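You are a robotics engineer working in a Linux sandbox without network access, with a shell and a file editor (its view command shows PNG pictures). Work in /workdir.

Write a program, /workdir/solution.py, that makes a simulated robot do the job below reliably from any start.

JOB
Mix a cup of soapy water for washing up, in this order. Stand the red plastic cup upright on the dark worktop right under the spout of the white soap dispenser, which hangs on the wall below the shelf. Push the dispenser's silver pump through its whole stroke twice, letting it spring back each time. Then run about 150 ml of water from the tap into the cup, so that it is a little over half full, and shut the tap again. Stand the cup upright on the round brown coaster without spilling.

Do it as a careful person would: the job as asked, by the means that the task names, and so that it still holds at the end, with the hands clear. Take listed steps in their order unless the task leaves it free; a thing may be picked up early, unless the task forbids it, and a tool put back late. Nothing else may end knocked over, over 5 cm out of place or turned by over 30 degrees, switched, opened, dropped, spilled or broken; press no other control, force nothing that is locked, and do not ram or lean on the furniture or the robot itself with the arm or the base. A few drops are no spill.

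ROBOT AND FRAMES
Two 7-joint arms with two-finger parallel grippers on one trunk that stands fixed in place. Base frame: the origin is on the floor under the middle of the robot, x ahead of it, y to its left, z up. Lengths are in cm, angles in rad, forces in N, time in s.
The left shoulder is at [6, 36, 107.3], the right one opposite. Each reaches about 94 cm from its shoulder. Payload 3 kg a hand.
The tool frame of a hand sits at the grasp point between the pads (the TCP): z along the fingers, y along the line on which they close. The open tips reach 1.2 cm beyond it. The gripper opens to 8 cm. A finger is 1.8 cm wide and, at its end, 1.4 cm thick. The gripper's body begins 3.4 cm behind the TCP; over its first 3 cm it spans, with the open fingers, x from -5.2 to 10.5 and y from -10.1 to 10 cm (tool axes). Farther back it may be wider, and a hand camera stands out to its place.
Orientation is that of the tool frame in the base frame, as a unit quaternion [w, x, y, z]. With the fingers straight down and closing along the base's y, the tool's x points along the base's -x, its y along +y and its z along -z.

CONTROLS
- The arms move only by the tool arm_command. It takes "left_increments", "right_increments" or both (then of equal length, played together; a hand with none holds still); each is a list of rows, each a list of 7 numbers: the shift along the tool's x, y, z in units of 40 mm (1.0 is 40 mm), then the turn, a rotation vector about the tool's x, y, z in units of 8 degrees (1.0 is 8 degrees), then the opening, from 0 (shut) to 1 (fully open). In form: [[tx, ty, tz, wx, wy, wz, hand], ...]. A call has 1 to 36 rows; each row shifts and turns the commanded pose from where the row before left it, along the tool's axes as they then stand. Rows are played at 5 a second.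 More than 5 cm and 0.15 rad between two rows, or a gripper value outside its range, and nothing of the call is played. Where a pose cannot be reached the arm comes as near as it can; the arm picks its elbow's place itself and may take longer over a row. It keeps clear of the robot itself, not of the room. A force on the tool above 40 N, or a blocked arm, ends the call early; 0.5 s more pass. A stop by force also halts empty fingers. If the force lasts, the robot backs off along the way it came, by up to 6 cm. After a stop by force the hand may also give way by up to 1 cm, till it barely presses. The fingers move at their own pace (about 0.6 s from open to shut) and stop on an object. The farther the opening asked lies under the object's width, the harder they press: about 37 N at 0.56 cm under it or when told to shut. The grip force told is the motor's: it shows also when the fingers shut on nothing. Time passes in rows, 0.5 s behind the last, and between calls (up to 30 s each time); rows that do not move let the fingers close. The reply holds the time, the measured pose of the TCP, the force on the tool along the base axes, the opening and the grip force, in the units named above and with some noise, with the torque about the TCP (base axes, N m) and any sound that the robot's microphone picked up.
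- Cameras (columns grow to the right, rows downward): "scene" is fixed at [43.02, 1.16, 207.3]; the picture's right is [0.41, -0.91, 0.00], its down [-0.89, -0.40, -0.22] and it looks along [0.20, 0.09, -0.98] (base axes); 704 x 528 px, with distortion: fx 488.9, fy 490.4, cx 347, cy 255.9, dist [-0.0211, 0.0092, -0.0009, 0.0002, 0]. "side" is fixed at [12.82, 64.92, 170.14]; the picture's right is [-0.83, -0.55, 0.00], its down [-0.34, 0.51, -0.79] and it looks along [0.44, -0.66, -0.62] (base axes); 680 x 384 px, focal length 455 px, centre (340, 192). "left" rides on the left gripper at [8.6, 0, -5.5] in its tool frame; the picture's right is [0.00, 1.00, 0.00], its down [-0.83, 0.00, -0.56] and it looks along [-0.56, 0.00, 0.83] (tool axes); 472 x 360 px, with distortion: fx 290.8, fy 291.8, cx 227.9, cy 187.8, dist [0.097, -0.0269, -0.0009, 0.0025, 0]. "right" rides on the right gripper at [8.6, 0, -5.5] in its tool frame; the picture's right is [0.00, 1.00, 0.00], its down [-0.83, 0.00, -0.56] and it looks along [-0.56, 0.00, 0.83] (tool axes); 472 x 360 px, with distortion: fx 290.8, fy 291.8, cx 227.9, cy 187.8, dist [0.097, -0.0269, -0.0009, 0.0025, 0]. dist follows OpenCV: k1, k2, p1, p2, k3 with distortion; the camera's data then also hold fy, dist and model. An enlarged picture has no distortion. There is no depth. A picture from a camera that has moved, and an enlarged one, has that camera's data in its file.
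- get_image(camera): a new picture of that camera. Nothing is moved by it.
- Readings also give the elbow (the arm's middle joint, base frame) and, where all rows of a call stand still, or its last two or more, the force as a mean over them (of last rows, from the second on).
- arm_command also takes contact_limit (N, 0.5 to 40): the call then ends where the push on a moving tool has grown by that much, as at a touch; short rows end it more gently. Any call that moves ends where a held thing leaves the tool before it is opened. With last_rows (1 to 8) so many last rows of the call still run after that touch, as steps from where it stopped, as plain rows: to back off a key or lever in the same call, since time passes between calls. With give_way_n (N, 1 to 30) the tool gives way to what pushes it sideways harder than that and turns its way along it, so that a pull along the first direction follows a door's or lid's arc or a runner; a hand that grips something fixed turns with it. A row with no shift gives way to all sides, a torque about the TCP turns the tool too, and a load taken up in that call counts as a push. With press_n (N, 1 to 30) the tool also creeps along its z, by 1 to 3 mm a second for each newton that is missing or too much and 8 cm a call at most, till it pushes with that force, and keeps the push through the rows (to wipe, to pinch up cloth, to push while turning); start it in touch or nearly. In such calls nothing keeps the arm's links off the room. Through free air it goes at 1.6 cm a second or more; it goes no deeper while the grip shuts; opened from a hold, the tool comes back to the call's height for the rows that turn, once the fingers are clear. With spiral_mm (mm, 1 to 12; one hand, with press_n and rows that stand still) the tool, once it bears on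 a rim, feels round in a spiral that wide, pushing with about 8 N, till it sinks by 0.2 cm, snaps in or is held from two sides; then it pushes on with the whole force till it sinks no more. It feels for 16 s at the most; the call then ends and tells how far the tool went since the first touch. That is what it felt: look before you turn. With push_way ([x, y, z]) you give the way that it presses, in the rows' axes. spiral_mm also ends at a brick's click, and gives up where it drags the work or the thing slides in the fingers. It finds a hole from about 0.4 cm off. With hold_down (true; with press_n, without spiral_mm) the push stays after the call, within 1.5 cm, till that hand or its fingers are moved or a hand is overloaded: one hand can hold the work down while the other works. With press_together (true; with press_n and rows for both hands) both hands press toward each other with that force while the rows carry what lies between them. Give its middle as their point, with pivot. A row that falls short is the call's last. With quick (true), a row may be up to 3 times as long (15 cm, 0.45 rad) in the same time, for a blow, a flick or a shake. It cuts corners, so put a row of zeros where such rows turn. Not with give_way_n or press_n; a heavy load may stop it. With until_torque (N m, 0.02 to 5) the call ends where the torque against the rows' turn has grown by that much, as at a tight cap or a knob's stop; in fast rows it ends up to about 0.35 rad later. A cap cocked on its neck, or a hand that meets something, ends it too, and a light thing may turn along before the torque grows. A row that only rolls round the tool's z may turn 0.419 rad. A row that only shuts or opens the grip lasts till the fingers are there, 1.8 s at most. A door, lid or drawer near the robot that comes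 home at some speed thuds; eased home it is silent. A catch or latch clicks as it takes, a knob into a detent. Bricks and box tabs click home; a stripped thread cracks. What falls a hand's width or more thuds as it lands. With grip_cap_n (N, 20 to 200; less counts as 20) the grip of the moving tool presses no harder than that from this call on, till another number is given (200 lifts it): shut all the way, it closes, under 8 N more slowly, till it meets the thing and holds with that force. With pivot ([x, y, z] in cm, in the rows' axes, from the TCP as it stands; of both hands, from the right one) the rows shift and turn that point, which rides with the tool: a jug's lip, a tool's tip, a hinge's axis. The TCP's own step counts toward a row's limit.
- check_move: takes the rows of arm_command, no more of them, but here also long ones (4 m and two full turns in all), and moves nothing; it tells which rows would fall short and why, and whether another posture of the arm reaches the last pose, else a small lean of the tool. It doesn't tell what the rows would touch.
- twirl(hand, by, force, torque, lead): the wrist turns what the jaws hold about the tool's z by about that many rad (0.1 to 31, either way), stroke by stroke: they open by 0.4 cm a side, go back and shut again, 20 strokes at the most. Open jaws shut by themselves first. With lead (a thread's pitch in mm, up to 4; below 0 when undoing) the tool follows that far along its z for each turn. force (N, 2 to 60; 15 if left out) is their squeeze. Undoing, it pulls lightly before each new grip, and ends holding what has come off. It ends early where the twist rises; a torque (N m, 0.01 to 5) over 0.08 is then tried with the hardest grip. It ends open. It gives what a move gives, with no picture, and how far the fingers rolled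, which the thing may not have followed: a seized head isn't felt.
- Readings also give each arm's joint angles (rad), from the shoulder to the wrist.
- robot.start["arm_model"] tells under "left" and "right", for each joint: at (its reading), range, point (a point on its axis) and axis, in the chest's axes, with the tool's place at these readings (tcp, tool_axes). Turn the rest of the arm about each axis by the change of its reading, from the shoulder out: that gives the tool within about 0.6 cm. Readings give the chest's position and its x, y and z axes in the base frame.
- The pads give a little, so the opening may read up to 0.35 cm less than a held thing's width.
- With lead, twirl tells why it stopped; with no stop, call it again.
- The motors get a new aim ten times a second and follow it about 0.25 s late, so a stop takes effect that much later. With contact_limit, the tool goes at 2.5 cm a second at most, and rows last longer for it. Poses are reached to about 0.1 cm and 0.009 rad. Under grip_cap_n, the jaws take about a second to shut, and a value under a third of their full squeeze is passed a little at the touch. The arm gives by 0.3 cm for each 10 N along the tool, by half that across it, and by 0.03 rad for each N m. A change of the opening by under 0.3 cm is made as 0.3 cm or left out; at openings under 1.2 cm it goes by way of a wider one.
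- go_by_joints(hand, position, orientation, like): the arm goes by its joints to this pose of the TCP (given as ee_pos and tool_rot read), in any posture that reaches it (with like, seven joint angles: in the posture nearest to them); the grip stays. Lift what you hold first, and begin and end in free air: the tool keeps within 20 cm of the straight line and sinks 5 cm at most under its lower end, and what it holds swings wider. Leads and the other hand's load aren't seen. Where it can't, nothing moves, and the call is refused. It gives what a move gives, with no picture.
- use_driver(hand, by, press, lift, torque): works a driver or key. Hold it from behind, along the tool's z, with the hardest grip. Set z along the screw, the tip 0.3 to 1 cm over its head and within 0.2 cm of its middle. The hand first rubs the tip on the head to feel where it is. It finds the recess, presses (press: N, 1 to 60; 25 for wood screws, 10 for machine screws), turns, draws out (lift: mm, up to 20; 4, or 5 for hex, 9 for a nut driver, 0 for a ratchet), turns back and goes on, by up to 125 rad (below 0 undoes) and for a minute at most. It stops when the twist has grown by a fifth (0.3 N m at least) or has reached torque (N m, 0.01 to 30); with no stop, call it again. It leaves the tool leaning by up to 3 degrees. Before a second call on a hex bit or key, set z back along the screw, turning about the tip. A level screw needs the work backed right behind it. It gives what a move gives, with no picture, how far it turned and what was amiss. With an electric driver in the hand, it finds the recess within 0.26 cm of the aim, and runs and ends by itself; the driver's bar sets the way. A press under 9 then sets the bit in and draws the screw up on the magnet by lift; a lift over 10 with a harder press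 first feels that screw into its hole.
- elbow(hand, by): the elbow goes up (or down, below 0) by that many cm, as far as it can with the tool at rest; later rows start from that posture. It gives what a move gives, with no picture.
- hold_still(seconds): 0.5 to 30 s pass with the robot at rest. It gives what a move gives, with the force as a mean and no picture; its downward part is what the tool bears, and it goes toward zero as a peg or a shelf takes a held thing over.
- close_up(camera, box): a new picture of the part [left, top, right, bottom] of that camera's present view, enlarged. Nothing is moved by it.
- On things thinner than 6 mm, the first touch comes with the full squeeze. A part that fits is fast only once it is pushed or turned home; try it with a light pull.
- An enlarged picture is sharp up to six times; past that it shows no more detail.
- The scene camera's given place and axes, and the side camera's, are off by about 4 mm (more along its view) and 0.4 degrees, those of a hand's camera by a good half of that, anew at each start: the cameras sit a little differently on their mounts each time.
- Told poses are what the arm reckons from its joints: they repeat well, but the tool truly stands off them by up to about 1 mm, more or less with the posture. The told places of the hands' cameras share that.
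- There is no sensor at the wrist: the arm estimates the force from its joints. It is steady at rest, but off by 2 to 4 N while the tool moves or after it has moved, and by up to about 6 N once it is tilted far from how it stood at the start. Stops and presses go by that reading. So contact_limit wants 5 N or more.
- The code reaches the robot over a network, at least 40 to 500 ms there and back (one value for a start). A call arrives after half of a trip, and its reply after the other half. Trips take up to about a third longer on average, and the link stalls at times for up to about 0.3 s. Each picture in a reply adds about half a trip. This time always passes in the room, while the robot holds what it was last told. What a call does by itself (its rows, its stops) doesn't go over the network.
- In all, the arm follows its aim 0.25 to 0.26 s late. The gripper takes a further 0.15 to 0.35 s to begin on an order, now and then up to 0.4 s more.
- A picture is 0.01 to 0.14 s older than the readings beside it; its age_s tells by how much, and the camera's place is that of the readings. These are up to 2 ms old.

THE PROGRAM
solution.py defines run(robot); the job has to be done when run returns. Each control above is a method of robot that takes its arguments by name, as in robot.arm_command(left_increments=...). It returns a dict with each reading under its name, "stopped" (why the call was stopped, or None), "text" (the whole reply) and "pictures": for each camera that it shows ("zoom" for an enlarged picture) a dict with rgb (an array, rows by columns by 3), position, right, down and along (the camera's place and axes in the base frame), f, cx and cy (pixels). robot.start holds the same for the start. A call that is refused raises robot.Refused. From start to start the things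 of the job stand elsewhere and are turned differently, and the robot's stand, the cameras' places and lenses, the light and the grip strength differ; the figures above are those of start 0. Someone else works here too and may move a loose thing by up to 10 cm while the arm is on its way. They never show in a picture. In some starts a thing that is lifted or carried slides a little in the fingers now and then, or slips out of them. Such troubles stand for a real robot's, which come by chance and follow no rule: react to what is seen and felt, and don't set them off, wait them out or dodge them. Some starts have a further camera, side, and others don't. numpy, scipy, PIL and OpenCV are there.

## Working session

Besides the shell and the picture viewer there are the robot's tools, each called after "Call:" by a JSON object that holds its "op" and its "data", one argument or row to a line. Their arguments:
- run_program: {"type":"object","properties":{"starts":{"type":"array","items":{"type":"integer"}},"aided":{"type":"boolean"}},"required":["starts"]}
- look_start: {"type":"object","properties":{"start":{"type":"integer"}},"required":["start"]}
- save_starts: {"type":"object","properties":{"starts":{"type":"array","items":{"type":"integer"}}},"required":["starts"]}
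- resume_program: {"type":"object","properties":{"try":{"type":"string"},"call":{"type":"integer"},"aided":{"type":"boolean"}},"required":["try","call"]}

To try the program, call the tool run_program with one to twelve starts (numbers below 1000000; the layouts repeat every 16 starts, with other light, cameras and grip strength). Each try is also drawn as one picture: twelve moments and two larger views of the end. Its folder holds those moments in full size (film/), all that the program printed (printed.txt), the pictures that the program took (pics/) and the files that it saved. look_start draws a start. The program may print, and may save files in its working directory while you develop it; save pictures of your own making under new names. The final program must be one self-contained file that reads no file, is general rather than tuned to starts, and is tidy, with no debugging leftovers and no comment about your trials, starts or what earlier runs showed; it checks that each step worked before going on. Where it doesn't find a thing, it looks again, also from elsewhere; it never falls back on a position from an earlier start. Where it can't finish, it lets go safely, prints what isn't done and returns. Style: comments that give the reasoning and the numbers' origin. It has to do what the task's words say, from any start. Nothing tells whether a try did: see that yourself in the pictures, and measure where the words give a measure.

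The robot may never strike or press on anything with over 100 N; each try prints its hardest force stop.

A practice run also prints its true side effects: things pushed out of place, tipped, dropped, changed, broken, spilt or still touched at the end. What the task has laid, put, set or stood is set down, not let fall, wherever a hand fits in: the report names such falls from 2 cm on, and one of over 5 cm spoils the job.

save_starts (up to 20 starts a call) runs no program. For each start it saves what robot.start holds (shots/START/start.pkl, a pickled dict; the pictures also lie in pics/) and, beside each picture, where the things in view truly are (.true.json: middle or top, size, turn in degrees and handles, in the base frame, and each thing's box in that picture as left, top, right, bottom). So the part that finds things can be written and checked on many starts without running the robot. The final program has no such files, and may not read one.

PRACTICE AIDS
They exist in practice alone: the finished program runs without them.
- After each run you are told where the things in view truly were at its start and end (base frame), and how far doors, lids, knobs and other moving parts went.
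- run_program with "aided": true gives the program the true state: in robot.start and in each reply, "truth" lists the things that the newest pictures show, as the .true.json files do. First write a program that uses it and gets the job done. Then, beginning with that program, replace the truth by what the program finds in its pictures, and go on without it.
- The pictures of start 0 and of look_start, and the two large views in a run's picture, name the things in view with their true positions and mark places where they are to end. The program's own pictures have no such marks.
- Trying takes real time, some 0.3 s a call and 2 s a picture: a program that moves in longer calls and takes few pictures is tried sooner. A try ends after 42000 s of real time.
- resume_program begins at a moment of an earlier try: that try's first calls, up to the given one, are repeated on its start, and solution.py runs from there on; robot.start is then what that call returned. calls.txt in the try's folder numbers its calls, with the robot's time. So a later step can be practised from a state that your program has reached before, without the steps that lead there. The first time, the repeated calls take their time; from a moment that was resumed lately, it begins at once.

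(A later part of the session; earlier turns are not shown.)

Call:
{"op": "run_program", "data": {
  "starts": [0,1,3,4,6,9,18,21,22,25,27,29],
  "aided": true
}}

```text
start 0: the program ran to its end; ended at 25 s after 18 calls; force stops 0; side effects: none; picture: runs/008_start0/film.png
truly, at the start (base frame, cm): plastic cup middle [44.4, 17.7, 96.0], turned 91.0 degrees; spot under the soap dispenser top [78.0, 21.0, 91.0], turned -90.0 degrees; dish soap pump middle [79.4, 21.0, 121.9], slid to -0.0 (shut 0.0, open 1.1); coaster middle [62.9, 25.2, 91.3], turned 157.0 degrees; tap spout middle [75.0, -17.0, 118.2], turned to 0.0 degrees (shut 0.0, open 60.0)
truly, at the end (base frame, cm): plastic cup middle [44.4, 17.7, 96.0], turned 91.0 degrees; spot under the soap dispenser top [78.0, 21.0, 91.0], turned -90.0 degrees; dish soap pump middle [79.4, 21.0, 121.9], slid to -0.0 (shut 0.0, open 1.1); coaster middle [62.9, 25.2, 91.3], turned 157.0 degrees; tap lever middle [82.8, -23.0, 98.2], turned to 0.0 degrees (shut 0.0, open 40.0); tap spout middle [75.0, -17.0, 118.2], turned to 0.0 degrees (shut 0.0, open 60.0); plug middle [82.2, 2.0, 92.6], turned -90.0 degrees; tumbler middle [77.6, 19.0, 161.6], turned -90.0 degrees; tumbler middle [77.6, 10.0, 161.6], turned -90.0 degrees; tumbler middle [77.6, 28.0, 161.6], turned -90.0 degrees; sponge middle [51.6, 33.0, 92.6]; kitchen timer middle [75.6, 38.0, 158.7], turned -90.0 degrees
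truly, parts that move: dish soap pump slides from 0 (shut) to 11 (open) mm: -0 at the start, -0 to -0 on the way, -0 at the end; tap spout turns from 0 (shut) to 60 (open) degrees: 0 at the start, 0 to 0 on the way, 0 at the end; tap lever turns from 0 (shut) to 40 (open) degrees: 0 at the start, 0 to 0 on the way, 0 at the end
[0.12 0.2  0.3 ]
[ 2.03 -0.96 -1.77  2.06  0.03 -0.08 -1.09]
[ 2.19 -1.   -1.86  1.93  0.03 -0.09 -1.09]
[-0.11  0.23  0.14]
[-0.04 -0.07  0.37  2.01 -0.54  0.45  0.74]

start 1: the program ran to its end; ended at 24 s after 18 calls; force stops 0; side effects: none; picture: runs/008_start1/film.png
truly, at the start (base frame, cm): plastic cup middle [54.9, 15.2, 96.0], turned 77.0 degrees; spot under the soap dispenser top [78.0, 16.0, 91.0], turned -90.0 degrees; dish soap pump middle [79.4, 16.0, 121.9], slid to -0.0 (shut 0.0, open 1.1); coaster middle [69.9, 12.1, 91.3], turned -110.0 degrees; tap spout middle [75.0, -22.0, 118.2], turned to 0.0 degrees (shut 0.0, open 60.0); tumbler middle [77.6, 14.0, 161.6], turned -90.0 degrees; tumbler middle [77.6, 5.0, 161.6], turned -90.0 degrees
truly, at the end (base frame, cm): plastic cup middle [54.9, 15.2, 96.0], turned 77.0 degrees; spot under the soap dispenser top [78.0, 16.0, 91.0], turned -90.0 degrees; dish soap pump middle [79.4, 16.0, 121.9], slid to -0.0 (shut 0.0, open 1.1); coaster middle [69.9, 12.1, 91.3], turned -110.0 degrees; tap lever middle [82.8, -28.0, 98.2], turned to 0.0 degrees (shut 0.0, open 40.0); tap spout middle [75.0, -22.0, 118.2], turned to 0.0 degrees (shut 0.0, open 60.0); plug middle [82.2, -3.0, 92.6], turned -90.0 degrees; tumbler middle [77.6, 14.0, 161.6], turned -90.0 degrees; tumbler middle [77.6, 5.0, 161.6], turned -90.0 degrees
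truly, parts that move: dish soap pump slides from 0 (shut) to 11 (open) mm: -0 at the start, -0 to -0 on the way, -0 at the end; tap spout turns from 0 (shut) to 60 (open) degrees: 0 at the start, 0 to 0 on the way, 0 at the end; tap lever turns from 0 (shut) to 40 (open) degrees: 0 at the start, 0 to 0 on the way, 0 at the end
[-0.03 -0.11 -0.11]
[ 1.94 -0.96 -1.73  2.03  0.29  0.02 -1.36]
[ 2.1  -0.99 -1.82  1.91  0.27 -0.   -1.35]
[ 0.04 -0.04 -0.18]
[-0.    0.01  0.43  1.91 -0.67  0.54  0.89]

start 3: the program ran to its end; ended at 19 s after 18 calls; force stops 0; side effects: none; picture: runs/008_start3/film.png
truly, at the start (base frame, cm): plastic cup middle [46.1, 10.5, 96.0], turned 65.0 degrees; spot under the soap dispenser top [73.0, 16.0, 91.0], turned -90.0 degrees; dish soap pump middle [74.4, 16.0, 121.9], slid to -0.0 (shut 0.0, open 1.1); coaster middle [72.8, 11.0, 91.3], turned -133.0 degrees; tap spout middle [70.0, -22.0, 118.2], turned to 0.0 degrees (shut 0.0, open 60.0); tumbler middle [72.6, 23.0, 161.6], turned -90.0 degrees; tumbler middle [72.6, 14.0, 161.6], turned -90.0 degrees; tumbler middle [72.6, 5.0, 161.6], turned -90.0 degrees
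truly, at the end (base frame, cm): plastic cup middle [46.1, 10.5, 96.0], turned 65.0 degrees; spot under the soap dispenser top [73.0, 16.0, 91.0], turned -90.0 degrees; dish soap pump middle [74.4, 16.0, 121.9], slid to -0.0 (shut 0.0, open 1.1); coaster middle [72.8, 11.0, 91.3], turned -133.0 degrees; tap lever middle [77.8, -28.0, 98.2], turned to 0.0 degrees (shut 0.0, open 40.0); tap spout middle [70.0, -22.0, 118.2], turned to 0.0 degrees (shut 0.0, open 60.0); plug middle [77.2, -3.0, 92.6], turned -90.0 degrees; tumbler middle [72.6, 14.0, 161.6], turned -90.0 degrees; tumbler middle [72.6, 5.0, 161.6], turned -90.0 degrees; tumbler middle [72.6, 23.0, 161.6], turned -90.0 degrees; sponge middle [40.0, 31.2, 92.6]
truly, parts that move: dish soap pump slides from 0 (shut) to 11 (open) mm: -0 at the start, -0 to -0 on the way, -0 at the end; tap spout turns from 0 (shut) to 60 (open) degrees: 0 at the start, 0 to 0 on the way, 0 at the end; tap lever turns from 0 (shut) to 40 (open) degrees: 0 at the start, 0 to 0 on the way, 0 at the end
[-0.02 -0.09 -0.03]
[ 1.79 -0.97 -1.64  2.23  0.16 -0.06 -1.25]
[ 1.96 -0.99 -1.73  2.12  0.16 -0.09 -1.25]
[-0.   -0.22  0.39]
[-0.16 -0.17  0.58  2.08 -0.54  0.49  0.85]

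start 4: the program ran to its end; ended at 25 s after 18 calls; force stops 0; side effects: none; picture: runs/008_start4/film.png
truly, at the start (base frame, cm): plastic cup middle [40.7, 27.6, 96.0], turned 3.0 degrees; spot under the soap dispenser top [73.0, 26.0, 91.0], turned -90.0 degrees; dish soap pump middle [74.4, 26.0, 121.9], slid to -0.0 (shut 0.0, open 1.1); coaster middle [52.6, 19.0, 91.5], turned -5.0 degrees; tumbler middle [72.6, 24.0, 161.6], turned -90.0 degrees; tumbler middle [72.6, 33.0, 161.6], turned -90.0 degrees; tumbler middle [72.6, 15.0, 161.6], turned -90.0 degrees; tap spout middle [70.0, -12.0, 118.2], turned to 0.0 degrees (shut 0.0, open 60.0)
truly, at the end (base frame, cm): plastic cup middle [40.7, 27.6, 96.0], turned 3.0 degrees; spot under the soap dispenser top [73.0, 26.0, 91.0], turned -90.0 degrees; dish soap pump middle [74.4, 26.0, 121.9], slid to -0.0 (shut 0.0, open 1.1); coaster middle [52.6, 19.0, 91.5], turned -5.0 degrees; tap lever middle [77.8, -18.0, 98.2], turned to 0.0 degrees (shut 0.0, open 40.0); tap spout middle [70.0, -12.0, 118.2], turned to 0.0 degrees (shut 0.0, open 60.0); plug middle [77.2, 7.0, 92.6], turned -90.0 degrees; tumbler middle [72.6, 24.0, 161.6], turned -90.0 degrees; tumbler middle [72.6, 15.0, 161.6], turned -90.0 degrees; tumbler middle [72.6, 33.0, 161.6], turned -90.0 degrees; sponge middle [44.0, 38.0, 92.6]
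truly, parts that move: dish soap pump slides from 0 (shut) to 11 (open) mm: -0 at the start, -0 to -0 on the way, -0 at the end; tap spout turns from 0 (shut) to 60 (open) degrees: 0 at the start, 0 to 0 on the way, 0 at the end; tap lever turns from 0 (shut) to 40 (open) degrees: 0 at the start, 0 to 0 on the way, 0 at the end
[-0.27  0.02  0.09]
[ 2.01 -0.86 -1.8   2.24 -0.31 -0.23 -0.68]
[ 2.19 -0.89 -1.9   2.11 -0.28 -0.25 -0.7 ]
[-0.25  0.13  0.56]
[-0.11 -0.29  0.37  2.25 -0.3   0.37  0.53]

start 6: the program crashed; ended at 6 s after 4 calls; force stops 0; side effects: none; picture: runs/008_start6/film.png
truly, at the start (base frame, cm): plastic cup middle [36.6, 18.9, 96.0], turned -73.0 degrees; spot under the soap dispenser top [83.0, 11.0, 91.0], turned -90.0 degrees; dish soap pump middle [84.4, 11.0, 121.9], slid to -0.0 (shut 0.0, open 1.1); coaster middle [77.2, 9.0, 91.3], turned -3.0 degrees; tap spout middle [80.0, -27.0, 118.2], turned to 0.0 degrees (shut 0.0, open 60.0)
truly, at the end (base frame, cm): plastic cup middle [36.6, 18.9, 96.0], turned -73.0 degrees; spot under the soap dispenser top [83.0, 11.0, 91.0], turned -90.0 degrees; dish soap pump middle [84.4, 11.0, 121.9], slid to -0.0 (shut 0.0, open 1.1); coaster middle [77.2, 9.0, 91.3], turned -3.0 degrees; tap spout middle [80.0, -27.0, 118.2], turned to 0.0 degrees (shut 0.0, open 60.0); tap lever middle [87.8, -33.0, 98.2], turned to 0.0 degrees (shut 0.0, open 40.0)
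truly, parts that move: dish soap pump slides from 0 (shut) to 11 (open) mm: -0 at the start, -0 to -0 on the way, -0 at the end; tap spout turns from 0 (shut) to 60 (open) degrees: 0 at the start, 0 to 0 on the way, 0 at the end; tap lever turns from 0 (shut) to 40 (open) degrees: 0 at the start, 0 to 0 on the way, 0 at the end
None
Traceback (most recent call last):
  File "solution.py", line 401, in run
    try: _run(SPY)
         ~~~~^^^^^
  File "solution.py", line 371, in run
    R.move(P(-32,-8,118,10,52)); R.look()
                                 ~~~~~~^^
  File "solution.py", line 299, in look
    return View(self.robot.get_image(camera=self.side)["pictures"][self.side], self.shift)
  File "solution.py", line 69, in __init__
    self.eye = np.asarray(picture["position"], float) + np.asarray(shift, float) @ self.axes
                                                        ~~~~~~~~~~~~~~~~~~~~~~~~~^~~~~~~~~~~
ValueError: matmul: Input operand 0 does not have enough dimensions (has 0, gufunc core with signature (n?,k),(k,m?)->(n?,m?) requires 1)

start 9: the program crashed; ended at 5 s after 4 calls; force stops 0; side effects: none; picture: runs/008_start9/film.png
truly, at the start (base frame, cm): plastic cup middle [44.2, 16.5, 96.0], turned -90.0 degrees; spot under the soap dispenser top [83.0, 21.0, 91.0], turned -90.0 degrees; dish soap pump middle [84.4, 21.0, 121.9], slid to -0.0 (shut 0.0, open 1.1); coaster middle [59.4, 24.9, 91.3], turned 124.0 degrees; tumbler middle [82.6, 19.0, 161.6], turned -90.0 degrees; tumbler middle [82.6, 10.0, 161.6], turned -90.0 degrees
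truly, at the end (base frame, cm): plastic cup middle [44.2, 16.5, 96.0], turned -90.0 degrees; spot under the soap dispenser top [83.0, 21.0, 91.0], turned -90.0 degrees; dish soap pump middle [84.4, 21.0, 121.9], slid to -0.0 (shut 0.0, open 1.1); coaster middle [59.4, 24.9, 91.3], turned 124.0 degrees; tap spout middle [80.0, -17.0, 118.2], turned to 0.0 degrees (shut 0.0, open 60.0); tap lever middle [87.8, -23.0, 98.2], turned to 0.0 degrees (shut 0.0, open 40.0); tumbler middle [82.6, 19.0, 161.6], turned -90.0 degrees; tumbler middle [82.6, 10.0, 161.6], turned -90.0 degrees
truly, parts that move: dish soap pump slides from 0 (shut) to 11 (open) mm: -0 at the start, -0 to -0 on the way, -0 at the end; tap spout turns from 0 (shut) to 60 (open) degrees: 0 at the start, 0 to 0 on the way, 0 at the end; tap lever turns from 0 (shut) to 40 (open) degrees: 0 at the start, 0 to 0 on the way, 0 at the end
None
Traceback (most recent call last):
  File "solution.py", line 401, in run
    try: _run(SPY)
         ~~~~^^^^^
  File "solution.py", line 371, in run
    R.move(P(-32,-8,118,10,52)); R.look()
                                 ~~~~~~^^
  File "solution.py", line 299, in look
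    return View(self.robot.get_image(camera=self.side)["pictures"][self.side], self.shift)
  File "solution.py", line 69, in __init__
    self.eye = np.asarray(picture["position"], float) + np.asarray(shift, float) @ self.axes
                                                        ~~~~~~~~~~~~~~~~~~~~~~~~~^~~~~~~~~~~
ValueError: matmul: Input operand 0 does not have enough dimensions (has 0, gufunc core with signature (n?,k),(k,m?)->(n?,m?) requires 1)

start 18: the program ran to its end; ended at 18 s after 18 calls; force stops 0; side effects: none; picture: runs/008_start18/film.png
truly, at the start (base frame, cm): plastic cup middle [46.4, 14.6, 96.0], turned 42.0 degrees; spot under the soap dispenser top [73.0, 21.0, 91.0], turned -90.0 degrees; dish soap pump middle [74.4, 21.0, 121.9], slid to -0.0 (shut 0.0, open 1.1); coaster middle [66.3, 17.3, 91.3], turned -59.0 degrees; tumbler middle [72.6, 19.0, 161.6], turned -90.0 degrees; tap spout middle [70.0, -17.0, 118.2], turned to 0.0 degrees (shut 0.0, open 60.0); tumbler middle [72.6, 10.0, 161.6], turned -90.0 degrees
truly, at the end (base frame, cm): plastic cup middle [46.4, 14.6, 96.0], turned 42.0 degrees; spot under the soap dispenser top [73.0, 21.0, 91.0], turned -90.0 degrees; dish soap pump middle [74.4, 21.0, 121.9], slid to -0.0 (shut 0.0, open 1.1); coaster middle [66.3, 17.3, 91.3], turned -59.0 degrees; tap lever middle [77.8, -23.0, 98.2], turned to 0.0 degrees (shut 0.0, open 40.0); tap spout middle [70.0, -17.0, 118.2], turned to 0.0 degrees (shut 0.0, open 60.0); plug middle [77.2, 2.0, 92.6], turned -90.0 degrees; tumbler middle [72.6, 19.0, 161.6], turned -90.0 degrees; tumbler middle [72.6, 10.0, 161.6], turned -90.0 degrees; sponge middle [45.1, 33.0, 92.6]
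truly, parts that move: dish soap pump slides from 0 (shut) to 11 (open) mm: -0 at the start, -0 to -0 on the way, -0 at the end; tap spout turns from 0 (shut) to 60 (open) degrees: 0 at the start, 0 to 0 on the way, 0 at the end; tap lever turns from 0 (shut) to 40 (open) degrees: 0 at the start, 0 to 0 on the way, 0 at the end
[-0.05  0.15  0.08]
[ 1.89 -0.94 -1.7   2.26 -0.07 -0.16 -0.99]
[ 2.06 -0.96 -1.79  2.14 -0.06 -0.19 -1.  ]
[-0.09  0.08 -0.12]
[ 0.03 -0.23  0.33  2.17 -0.49  0.45  0.74]

start 21: the program crashed; ended at 5 s after 4 calls; force stops 0; side effects: none; picture: runs/008_start21/film.png
truly, at the start (base frame, cm): plastic cup middle [31.8, 29.2, 96.0], turned -141.0 degrees; spot under the soap dispenser top [73.0, 21.0, 91.0], turned -90.0 degrees; dish soap pump middle [74.4, 21.0, 121.9], slid to -0.0 (shut 0.0, open 1.1); coaster middle [37.0, 16.8, 91.3], turned -172.0 degrees; tumbler middle [72.6, 19.0, 161.6], turned -90.0 degrees; tumbler middle [72.6, 10.0, 161.6], turned -90.0 degrees
truly, at the end (base frame, cm): plastic cup middle [31.8, 29.2, 96.0], turned -141.0 degrees; spot under the soap dispenser top [73.0, 21.0, 91.0], turned -90.0 degrees; dish soap pump middle [74.4, 21.0, 121.9], slid to -0.0 (shut 0.0, open 1.1); coaster middle [37.0, 16.8, 91.3], turned -172.0 degrees; tap spout middle [70.0, -17.0, 118.2], turned to 0.0 degrees (shut 0.0, open 60.0); tap lever middle [77.8, -23.0, 98.2], turned to 0.0 degrees (shut 0.0, open 40.0); tumbler middle [72.6, 19.0, 161.6], turned -90.0 degrees; tumbler middle [72.6, 10.0, 161.6], turned -90.0 degrees
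truly, parts that move: dish soap pump slides from 0 (shut) to 11 (open) mm: -0 at the start, -0 to -0 on the way, -0 at the end; tap spout turns from 0 (shut) to 60 (open) degrees: 0 at the start, 0 to 0 on the way, 0 at the end; tap lever turns from 0 (shut) to 40 (open) degrees: 0 at the start, 0 to 0 on the way, 0 at the end
None
Traceback (most recent call last):
  File "solution.py", line 401, in run
    try: _run(SPY)
         ~~~~^^^^^
  File "solution.py", line 371, in run
    R.move(P(-32,-8,118,10,52)); R.look()
                                 ~~~~~~^^
  File "solution.py", line 299, in look
    return View(self.robot.get_image(camera=self.side)["pictures"][self.side], self.shift)
  File "solution.py", line 69, in __init__
    self.eye = np.asarray(picture["position"], float) + np.asarray(shift, float) @ self.axes
                                                        ~~~~~~~~~~~~~~~~~~~~~~~~~^~~~~~~~~~~
ValueError: matmul: Input operand 0 does not have enough dimensions (has 0, gufunc core with signature (n?,k),(k,m?)->(n?,m?) requires 1)

start 22: the program crashed; ended at 6 s after 4 calls; force stops 0; side effects: none; picture: runs/008_start22/film.png
truly, at the start (base frame, cm): plastic cup middle [36.6, 18.9, 96.0], turned -73.0 degrees; spot under the soap dispenser top [83.0, 11.0, 91.0], turned -90.0 degrees; dish soap pump middle [84.4, 11.0, 121.9], slid to -0.0 (shut 0.0, open 1.1); coaster middle [77.2, 9.0, 91.3], turned -3.0 degrees
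truly, at the end (base frame, cm): plastic cup middle [36.6, 18.9, 96.0], turned -73.0 degrees; spot under the soap dispenser top [83.0, 11.0, 91.0], turned -90.0 degrees; dish soap pump middle [84.4, 11.0, 121.9], slid to -0.0 (shut 0.0, open 1.1); coaster middle [77.2, 9.0, 91.3], turned -3.0 degrees; tap spout middle [80.0, -27.0, 118.2], turned to 0.0 degrees (shut 0.0, open 60.0); tap lever middle [87.8, -33.0, 98.2], turned to 0.0 degrees (shut 0.0, open 40.0)
truly, parts that move: dish soap pump slides from 0 (shut) to 11 (open) mm: -0 at the start, -0 to -0 on the way, -0 at the end; tap spout turns from 0 (shut) to 60 (open) degrees: 0 at the start, 0 to 0 on the way, 0 at the end; tap lever turns from 0 (shut) to 40 (open) degrees: 0 at the start, 0 to 0 on the way, 0 at the end
None
Traceback (most recent call last):
  File "solution.py", line 401, in run
    try: _run(SPY)
         ~~~~^^^^^
  File "solution.py", line 371, in run
    R.move(P(-32,-8,118,10,52)); R.look()
                                 ~~~~~~^^
  File "solution.py", line 299, in look
    return View(self.robot.get_image(camera=self.side)["pictures"][self.side], self.shift)
  File "solution.py", line 69, in __init__
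    self.eye = np.asarray(picture["position"], float) + np.asarray(shift, float) @ self.axes
                                                        ~~~~~~~~~~~~~~~~~~~~~~~~~^~~~~~~~~~~
ValueError: matmul: Input operand 0 does not have enough dimensions (has 0, gufunc core with signature (n?,k),(k,m?)->(n?,m?) requires 1)

start 25: the program crashed; ended at 6 s after 4 calls; force stops 0; side effects: none; picture: runs/008_start25/film.png
truly, at the start (base frame, cm): plastic cup middle [44.2, 16.5, 96.0], turned -90.0 degrees; spot under the soap dispenser top [83.0, 21.0, 91.0], turned -90.0 degrees; dish soap pump middle [84.4, 21.0, 121.9], slid to -0.0 (shut 0.0, open 1.1); coaster middle [59.4, 24.9, 91.3], turned 124.0 degrees; tap spout middle [80.0, -17.0, 118.2], turned to 0.0 degrees (shut 0.0, open 60.0); kitchen timer middle [80.6, 38.0, 158.7], turned -90.0 degrees; dial middle [80.6, 38.0, 161.8], turned to 0.0 degrees (shut 0.0, open 355.0); tumbler middle [82.6, 28.0, 161.6], turned -90.0 degrees; sponge middle [45.3, 33.0, 92.6]; tumbler middle [82.6, 19.0, 161.6], turned -90.0 degrees
truly, at the end (base frame, cm): plastic cup middle [44.2, 16.5, 96.0], turned -90.0 degrees; spot under the soap dispenser top [83.0, 21.0, 91.0], turned -90.0 degrees; dish soap pump middle [84.4, 21.0, 121.9], slid to -0.0 (shut 0.0, open 1.1); coaster middle [59.4, 24.9, 91.3], turned 124.0 degrees; tap spout middle [80.0, -17.0, 118.2], turned to 0.0 degrees (shut 0.0, open 60.0); tap lever middle [87.8, -23.0, 98.2], turned to 0.0 degrees (shut 0.0, open 40.0); kitchen timer middle [80.6, 38.0, 158.7], turned -90.0 degrees; dial middle [80.6, 38.0, 161.8], turned to 0.0 degrees (shut 0.0, open 355.0); tumbler middle [82.6, 28.0, 161.6], turned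 -90.0 degrees; sponge middle [45.3, 33.0, 92.6]; tumbler middle [82.6, 19.0, 161.6], turned -90.0 degrees
truly, parts that move: dish soap pump slides from 0 (shut) to 11 (open) mm: -0 at the start, -0 to -0 on the way, -0 at the end; tap spout turns from 0 (shut) to 60 (open) degrees: 0 at the start, 0 to 0 on the way, 0 at the end; dial turns from 0 (shut) to 355 (open) degrees: 0 at the start, 0 to 0 on the way, 0 at the end; tap lever turns from 0 (shut) to 40 (open) degrees: 0 at the start, 0 to 0 on the way, 0 at the end
None
Traceback (most recent call last):
  File "solution.py", line 401, in run
    try: _run(SPY)
         ~~~~^^^^^
  File "solution.py", line 371, in run
    R.move(P(-32,-8,118,10,52)); R.look()
                                 ~~~~~~^^
  File "solution.py", line 299, in look
    return View(self.robot.get_image(camera=self.side)["pictures"][self.side], self.shift)
  File "solution.py", line 69, in __init__
    self.eye = np.asarray(picture["position"], float) + np.asarray(shift, float) @ self.axes
                                                        ~~~~~~~~~~~~~~~~~~~~~~~~~^~~~~~~~~~~
ValueError: matmul: Input operand 0 does not have enough dimensions (has 0, gufunc core with signature (n?,k),(k,m?)->(n?,m?) requires 1)

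start 27: the program ran to its end; ended at 19 s after 18 calls; force stops 0; side effects: none; picture: runs/008_start27/film.png
truly, at the start (base frame, cm): plastic cup middle [34.6, 14.5, 96.0], turned -113.0 degrees; spot under the soap dispenser top [73.0, 16.0, 91.0], turned -90.0 degrees; dish soap pump middle [74.4, 16.0, 121.9], slid to -0.0 (shut 0.0, open 1.1); coaster middle [53.0, 16.0, 91.3], turned -148.0 degrees; tap spout middle [70.0, -22.0, 118.2], turned to 0.0 degrees (shut 0.0, open 60.0); tumbler middle [72.6, 14.0, 161.6], turned -90.0 degrees; tumbler middle [72.6, 5.0, 161.6], turned -90.0 degrees
truly, at the end (base frame, cm): plastic cup middle [34.6, 14.5, 96.0], turned -113.0 degrees; spot under the soap dispenser top [73.0, 16.0, 91.0], turned -90.0 degrees; dish soap pump middle [74.4, 16.0, 121.9], slid to -0.0 (shut 0.0, open 1.1); coaster middle [53.0, 16.0, 91.3], turned -148.0 degrees; tap lever middle [77.8, -28.0, 98.2], turned to 0.0 degrees (shut 0.0, open 40.0); tap spout middle [70.0, -22.0, 118.2], turned to 0.0 degrees (shut 0.0, open 60.0); plug middle [77.2, -3.0, 92.6], turned -90.0 degrees; tumbler middle [72.6, 14.0, 161.6], turned -90.0 degrees; tumbler middle [72.6, 5.0, 161.6], turned -90.0 degrees; sponge middle [37.5, 28.0, 92.6]
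truly, parts that move: dish soap pump slides from 0 (shut) to 11 (open) mm: -0 at the start, -0 to -0 on the way, -0 at the end; tap spout turns from 0 (shut) to 60 (open) degrees: 0 at the start, 0 to 0 on the way, 0 at the end; tap lever turns from 0 (shut) to 40 (open) degrees: 0 at the start, 0 to 0 on the way, 0 at the end
[ 0.04 -0.01 -0.33]
[ 1.77 -0.98 -1.64  2.24  0.13 -0.05 -1.22]
[ 1.93 -1.   -1.73  2.14  0.13 -0.09 -1.22]
[0.01 0.08 0.1 ]
[-0.08 -0.17  0.52  2.09 -0.56  0.5   0.86]

start 29: the program crashed; ended at 7 s after 4 calls; force stops 0; side effects: none; picture: runs/008_start29/film.png
truly, at the start (base frame, cm): plastic cup middle [27.0, 18.5, 96.0], turned 71.0 degrees; spot under the soap dispenser top [73.0, 26.0, 91.0], turned -90.0 degrees; dish soap pump middle [74.4, 26.0, 121.9], slid to -0.0 (shut 0.0, open 1.1); coaster middle [53.8, 31.6, 91.3], turned 171.0 degrees; tumbler middle [72.6, 15.0, 161.6], turned -90.0 degrees
truly, at the end (base frame, cm): plastic cup middle [27.0, 18.5, 96.0], turned 71.0 degrees; spot under the soap dispenser top [73.0, 26.0, 91.0], turned -90.0 degrees; dish soap pump middle [74.4, 26.0, 121.9], slid to -0.0 (shut 0.0, open 1.1); coaster middle [53.8, 31.6, 91.3], turned 171.0 degrees; tap spout middle [70.0, -12.0, 118.2], turned to 0.0 degrees (shut 0.0, open 60.0); tap lever middle [77.8, -18.0, 98.2], turned to 0.0 degrees (shut 0.0, open 40.0); tumbler middle [72.6, 15.0, 161.6], turned -90.0 degrees
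truly, parts that move: dish soap pump slides from 0 (shut) to 11 (open) mm: -0 at the start, -0 to -0 on the way, -0 at the end; tap spout turns from 0 (shut) to 60 (open) degrees: 0 at the start, 0 to 0 on the way, 0 at the end; tap lever turns from 0 (shut) to 40 (open) degrees: 0 at the start, 0 to 0 on the way, 0 at the end
None
Traceback (most recent call last):
  File "solution.py", line 401, in run
    try: _run(SPY)
         ~~~~^^^^^
  File "solution.py", line 371, in run
    R.move(P(-32,-8,118,10,52)); R.look()
                                 ~~~~~~^^
  File "solution.py", line 299, in look
    return View(self.robot.get_image(camera=self.side)["pictures"][self.side], self.shift)
  File "solution.py", line 69, in __init__
    self.eye = np.asarray(picture["position"], float) + np.asarray(shift, float) @ self.axes
                                                        ~~~~~~~~~~~~~~~~~~~~~~~~~^~~~~~~~~~~
ValueError: matmul: Input operand 0 does not have enough dimensions (has 0, gufunc core with signature (n?,k),(k,m?)->(n?,m?) requires 1)
```

```bash
cd /workdir && ls . src dev runs | head -120 && cat src/10_head.py src/20_vision.py
```

```text
.:
dev
pics
runs
shots
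solution.py
src
start0

dev:
V.py
cam.py
coll.py
kin.py
lib0.py
log.py
m1.jpg
mont.py
pads.py
pr.sh
t1.py
tab.py

runs:
002_start0
003_start0
004_start0
005_start0
006_start0
008_start0
008_start1
008_start18
008_start21
008_start22
008_start25
008_start27
008_start29
008_start3
008_start4
008_start6
008_start9

src:
10_head.py
20_vision.py
30_arm.py
"""Mix a cup of soapy water: two strokes of soap, 150 ml from the tap, then onto the coaster.

The left hand carries the cup and works the pump; the right hand keeps watch and works the tap.
Everything is placed from the pictures. Lengths are in cm, forces in N, named angles in degrees.
"""
import cv2
import numpy as np
from scipy.ndimage import gaussian_filter1d
from scipy.optimize import least_squares
from scipy.spatial.transform import Rotation

UP = np.array([0.0, 0.0, 1.0])

# Sizes of the things, measured in the cameras' pictures. Round things are (height, radius) rings.
WORKTOP = 91.0
CUP = ((0.0, 2.7), (0.3, 2.9), (10.0, 3.7))
COASTER = ((0.0, 5.0), (0.6, 5.0))
SINK_DEPTH, SINK_WIDTH = 50.8, 54.0

# The kitchen frame has its origin under the tap, x toward the wall and y to the left.
SINK_BACK = 4.7                             # the tap stands on the sink's middle line, this far from its back


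class NotDone(Exception):
    """A step could not be carried out."""


# ---------------------------------------------------------------- geometry

def turn(axis, degrees):
    return Rotation.from_rotvec(np.radians(degrees) * np.asarray(axis, float)).as_matrix()


def level(heading):
    return turn(UP, heading)[:, 0]


def apart(a, b):
    """Distance between two points as seen from above."""
    return float(np.hypot(a[0] - b[0], a[1] - b[1]))


def rings(foot, shape, axes=np.eye(3)):
    """Points on the rings of a round thing."""
    t = np.linspace(0, 2 * np.pi, 72, endpoint=False)
    return foot + np.vstack([np.column_stack([r * np.cos(t), r * np.sin(t), 0 * t + h]) for h, r in shape]) @ axes.T


class Kitchen:
    """The kitchen frame within the base frame; heights are the same in both."""

    def __init__(self, origin, yaw):
        self.origin, self.yaw, self.axes = np.array([origin[0], origin[1], 0.0]), yaw, turn(UP, yaw)

    def base(self, points):
        return self.origin + np.asarray(points, float) @ self.axes.T

    def local(self, points):
        return (np.asarray(points, float) - self.origin) @ self.axes


class View:
    """A picture with its camera. shift corrects the camera's place, along the picture's axes."""

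    def __init__(self, picture, shift=(0, 0, 0)):
        self.rgb = np.asarray(picture["rgb"], np.float32)
        self.grey = self.rgb.mean(axis=2)
        self.axes = np.array([picture["right"], picture["down"], picture["along"]], float)
        self.eye = np.asarray(picture["position"], float) + np.asarray(shift, float) @ self.axes
        self.focal = np.array([picture["f"], picture.get("fy", picture["f"])], float)
        self.centre = np.array([picture["cx"], picture["cy"]], float)
        self.dist = np.asarray(picture.get("dist", np.zeros(5)), float)
        self.size = np.array(self.grey.shape[::-1])

    def project(self, points):
        """Pixels of base-frame points. The lens formula only holds near the picture, so it is capped."""
        c = (np.asarray(points, float) - self.eye) @ self.axes.T
        x, y = (c[..., i] / np.maximum(c[..., 2], 0.5) for i in (0, 1))
        k1, k2, p1, p2, k3 = self.dist
        r2 = np.minimum(x * x + y * y, 1.5)
        gain = 1 + r2 * (k1 + r2 * (k2 + r2 * k3)) + 2 * np.clip(p1 * y + p2 * x, -0.01, 0.01)
        return np.stack([x * gain + p2 * r2, y * gain + p1 * r2], axis=-1) * self.focal + self.centre

    def ray(self, pixel):
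        seen = ((np.asarray(pixel, float) - self.centre) / self.focal).reshape(1, 1, 2)
        way = np.append(cv2.undistortPoints(seen, np.eye(3), self.dist), 1) @ self.axes
        return way / np.linalg.norm(way)

    def on_plane(self, pixel, point, normal):
        way = self.ray(pixel)
        return self.eye + way * ((point - self.eye) @ normal) / (way @ normal)

    def shows(self, pixels, margin=0):
        return np.all((pixels >= margin) & (pixels <= self.size - 1 - margin), axis=-1)

    def sample(self, image, points, outside=0.0):
        """The image's values at a two-dimensional array of base-frame points."""
        pixels = np.clip(self.project(points), -9, 9999).astype(np.float32)
        return cv2.remap(np.asarray(image, np.float32), pixels, None, cv2.INTER_LINEAR, borderValue=outside)

    def colours(self, blur):
        """Red, green and blue, freed of the camera's colour cast: the bright things here are white or steel."""
        rgb = cv2.GaussianBlur(self.rgb, (0, 0), blur) + 1
        pale = rgb[rgb.min(axis=2) > 0.72 * rgb.max(axis=2)]
        if len(pale) > 500:
            pale = pale[pale[:, 1] >= np.percentile(pale[:, 1], 80)]
            rgb /= np.median(pale / pale[:, 1:2], axis=0)
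        return rgb[..., 0], rgb[..., 1], rgb[..., 2]


# ---------------------------------------------------------------- finding things

def cleaned(mask, close, open_):
    mask = mask.astype(np.uint8)
    for operation, size in ((cv2.MORPH_CLOSE, close), (cv2.MORPH_OPEN, open_)):
        mask = cv2.morphologyEx(mask, operation, cv2.getStructuringElement(cv2.MORPH_ELLIPSE, (size, size)))
    return mask


def red_mask(view):
    r, g, b = view.colours(1.0)
    return cleaned((r > 1.55 * g + 2) & (r > 1.45 * b) & (r - g > 2.5 * (g - b)), 5, 5)


def cork_mask(view):
    r, g, b = view.colours(1.5)
    return cleaned((r > 1.62 * b + 3) & (g > 1.25 * b) & (r > 1.17 * g) & (r < 1.7 * g), 5, 5)


def green_mask(view):
    r, g, b = view.colours(1.5)
    return cleaned((g > 1.3 * r + 3) & (g > 1.15 * b), 3, 5)


def outlines(mask, least_area):
    """Outlines of the mask's largest patches."""
    found = cv2.findContours(mask, cv2.RETR_EXTERNAL, cv2.CHAIN_APPROX_NONE)[0]
    found = sorted((c for c in found if cv2.contourArea(c) > least_area), key=cv2.contourArea, reverse=True)
    return [c[:, 0].astype(float) for c in found[:5]]


def silhouette(view, points):
    return cv2.convexHull(view.project(points).astype(np.float32))[:, 0].astype(float)


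def beyond(polygon, pixels):
    """How far each pixel lies outside a convex polygon (below 0 inside)."""
    sides = np.roll(polygon, -1, axis=0) - polygon
    normals = np.column_stack([sides[:, 1], -sides[:, 0]]) / (np.linalg.norm(sides, axis=1)[:, None] + 1e-9)
    return (pixels @ normals.T - (polygon * normals).sum(axis=1)).max(axis=1)


def fit_outline(view, pixels, model, guess, prior=0.0):
    """Fit the silhouette of model(parameters) to outline pixels.

    Where something hides a part of the thing, the outline runs inside the silhouette; the robust
    loss passes over that. Returns the parameters, the share of the silhouette's round that the
    outline follows, and the share of the outline that sticks out of it.
    """
    pixels = pixels[view.shows(pixels, 3)]
    if len(pixels) < 20:
        return guess, 0.0, 1.0
    stride = 1 + len(pixels) // 300
    some, fitted = pixels[::stride], np.array(guess, float)

    def misses(values):         # an outline pixel's centre lies half a pixel inside the edge
        return np.append(beyond(silhouette(view, model(values)), some) + 0.5, prior * (values - guess))

    def slopes(values):         # steps wide enough for the hull's single precision
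        return np.column_stack([(misses(values + step) - misses(values - step)) / 0.02
                                for step in 0.01 * np.eye(len(values))])

    span = np.ptp(view.project(model(fitted)), axis=0).min()
    slack = float(np.clip(0.025 * span, 1.5, 4.0))
    for scale in (4 * slack, 0.6 * slack):
        fitted = least_squares(misses, fitted, slopes, loss="cauchy", f_scale=scale, xtol=1e-5, max_nfev=20).x
    polygon = silhouette(view, model(fitted))
    miss = beyond(polygon, pixels) + 0.5
    round_ = np.abs(np.roll(polygon, -1, axis=0) - polygon).max(axis=1).sum()
    return fitted, (np.abs(miss) < slack).sum() / round_, (miss > 2.5 * slack).mean()


def find_standing(view, mask, shape, height, kitchen, least_share):
    """The foot of an upright round thing on the worktop beside the sink, or None."""
    patches = outlines(mask, 60)
    best, best_share = None, least_share
    for patch in patches:
        guess = view.on_plane(patch.mean(axis=0), (height + shape[-1][0] / 2) * UP, UP)
        if view.eye[2] < height + 2.5 * shape[-1][0]:
            # From low down the foot's near edge tells the range better than the middle does.
            edge = view.on_plane(patch[np.argmin(patch @ view.axes[:2, 2])], height * UP, UP)
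            way = view.ray(patch.mean(axis=0)) * [1, 1, 0]
            guess = view.eye + way / np.linalg.norm(way) * (apart(edge, view.eye) + shape[0][1])
        x, y, _ = kitchen.local(guess)
        if not (-65 < x < 12 and SINK_WIDTH / 2 - 6 < y < 90) or (guess - view.eye) @ view.axes[2] < 0:
            continue

        def model(place):
            return rings(np.append(place, height), shape)

        # Something in front may cut the thing in two, so patches within its span are taken along.
        span = np.ptp(view.project(model(guess[:2])), axis=0).max()
        near = [p for p in patches if np.linalg.norm(p.mean(axis=0) - patch.mean(axis=0)) < span]
        for pixels in [patch] + [np.vstack(near)] * (len(near) > 1):
            place, share, outside = fit_outline(view, pixels, model, guess[:2])
            if share > best_share and outside < 0.2:
                best, best_share = np.append(place, height), share
    return best


def find_cup(view, kitchen, height=WORKTOP):
    return find_standing(view, red_mask(view), CUP, height, kitchen, 0.5)


def find_coaster(view, kitchen, least_share=0.45):
    return find_standing(view, cork_mask(view), COASTER, WORKTOP, kitchen, least_share)


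def find_sink(views):
    """The kitchen frame, from the sink's bright rim on the dark worktop, or None."""
    cell = 0.25
    xs, ys = np.arange(5, 120, cell), np.arange(-85, 55, cell)
    grid = np.stack(np.meshgrid(xs, ys, WORKTOP + 0.2, indexing="ij"), axis=-1)[:, :, 0]
    bright = np.zeros(grid.shape[:2], np.float32)
    for view in views:
        shade = np.log(cv2.medianBlur(view.grey, 3) + 5)
        split = np.log(cv2.threshold(np.minimum(view.grey, np.percentile(view.grey, 75)).astype(np.uint8),
                                     0, 1, cv2.THRESH_OTSU)[0] + 5)
        bright += view.sample(np.clip((shade - split) / 0.25, -1, 1), grid) / len(views)
    steps = np.arange(-140, 141) * cell
    offsets = np.stack(np.meshgrid(steps, steps, indexing="ij"), axis=-1)
    best, best_score = None, 0.25
    for yaw in np.arange(-15, 15.1, 0.5):
        out = (np.abs(offsets @ turn(UP, yaw)[:2, :2]) - [SINK_DEPTH / 2, SINK_WIDTH / 2]).max(axis=2)
        rim = (-out * np.exp(-(out / 0.9) ** 2)).astype(np.float32)    # bright within the edge, dark beyond
        _, score, _, (j, i) = cv2.minMaxLoc(cv2.matchTemplate(bright, rim / np.abs(rim).sum(), cv2.TM_CCORR))
        if score > best_score:
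            middle = np.array([xs[i + 140], ys[j + 140], 0])
            best, best_score = Kitchen(middle + (SINK_DEPTH / 2 - SINK_BACK) * level(yaw), yaw), score
    if best: best.score = best_score  #DEV
    return best


def camera_shift(view):
    """How far a hand's camera sits off its told place, from its open black pads before a light wall.

    On a true mount the pads' middles lie 4.5 cm to either side and 9.55 cm deep in the picture,
    3.83 cm under its axis. Returns None if the two dark patches are not shaped like the pads.
    """
    grey = cv2.GaussianBlur(view.grey, (0, 0), 1.2)
    slopes, areas = [], []
    for side in (-4.5, 4.5):
        u, v = view.project(view.eye + np.array([side, 3.83, 9.55]) @ view.axes).astype(int)
        window = grey[v - 70:v + 70, u - 68:u + 68]
        dark = cleaned(window < np.percentile(window, [7, 60]).mean(), 1, 11)
        _, _, stats, middles = cv2.connectedComponentsWithStats(dark)
        if len(stats) < 2:
            return None
        pad = 1 + np.argmax(stats[1:, cv2.CC_STAT_AREA])
        way = view.axes @ view.ray(middles[pad] + [u - 68, v - 70])
        slopes.append(way / way[2])
        areas.append(stats[pad, cv2.CC_STAT_AREA])
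    depth = 9.0 / (slopes[1][0] - slopes[0][0])
    if np.abs(np.array(areas) * depth ** 2 / view.focal.prod() / 3.85 - 1).max() > 0.08:    # a pad shows 3.85 cm2
        return None
    return np.array([0, 3.83, 9.55]) - depth * np.mean(slopes, axis=0)
```

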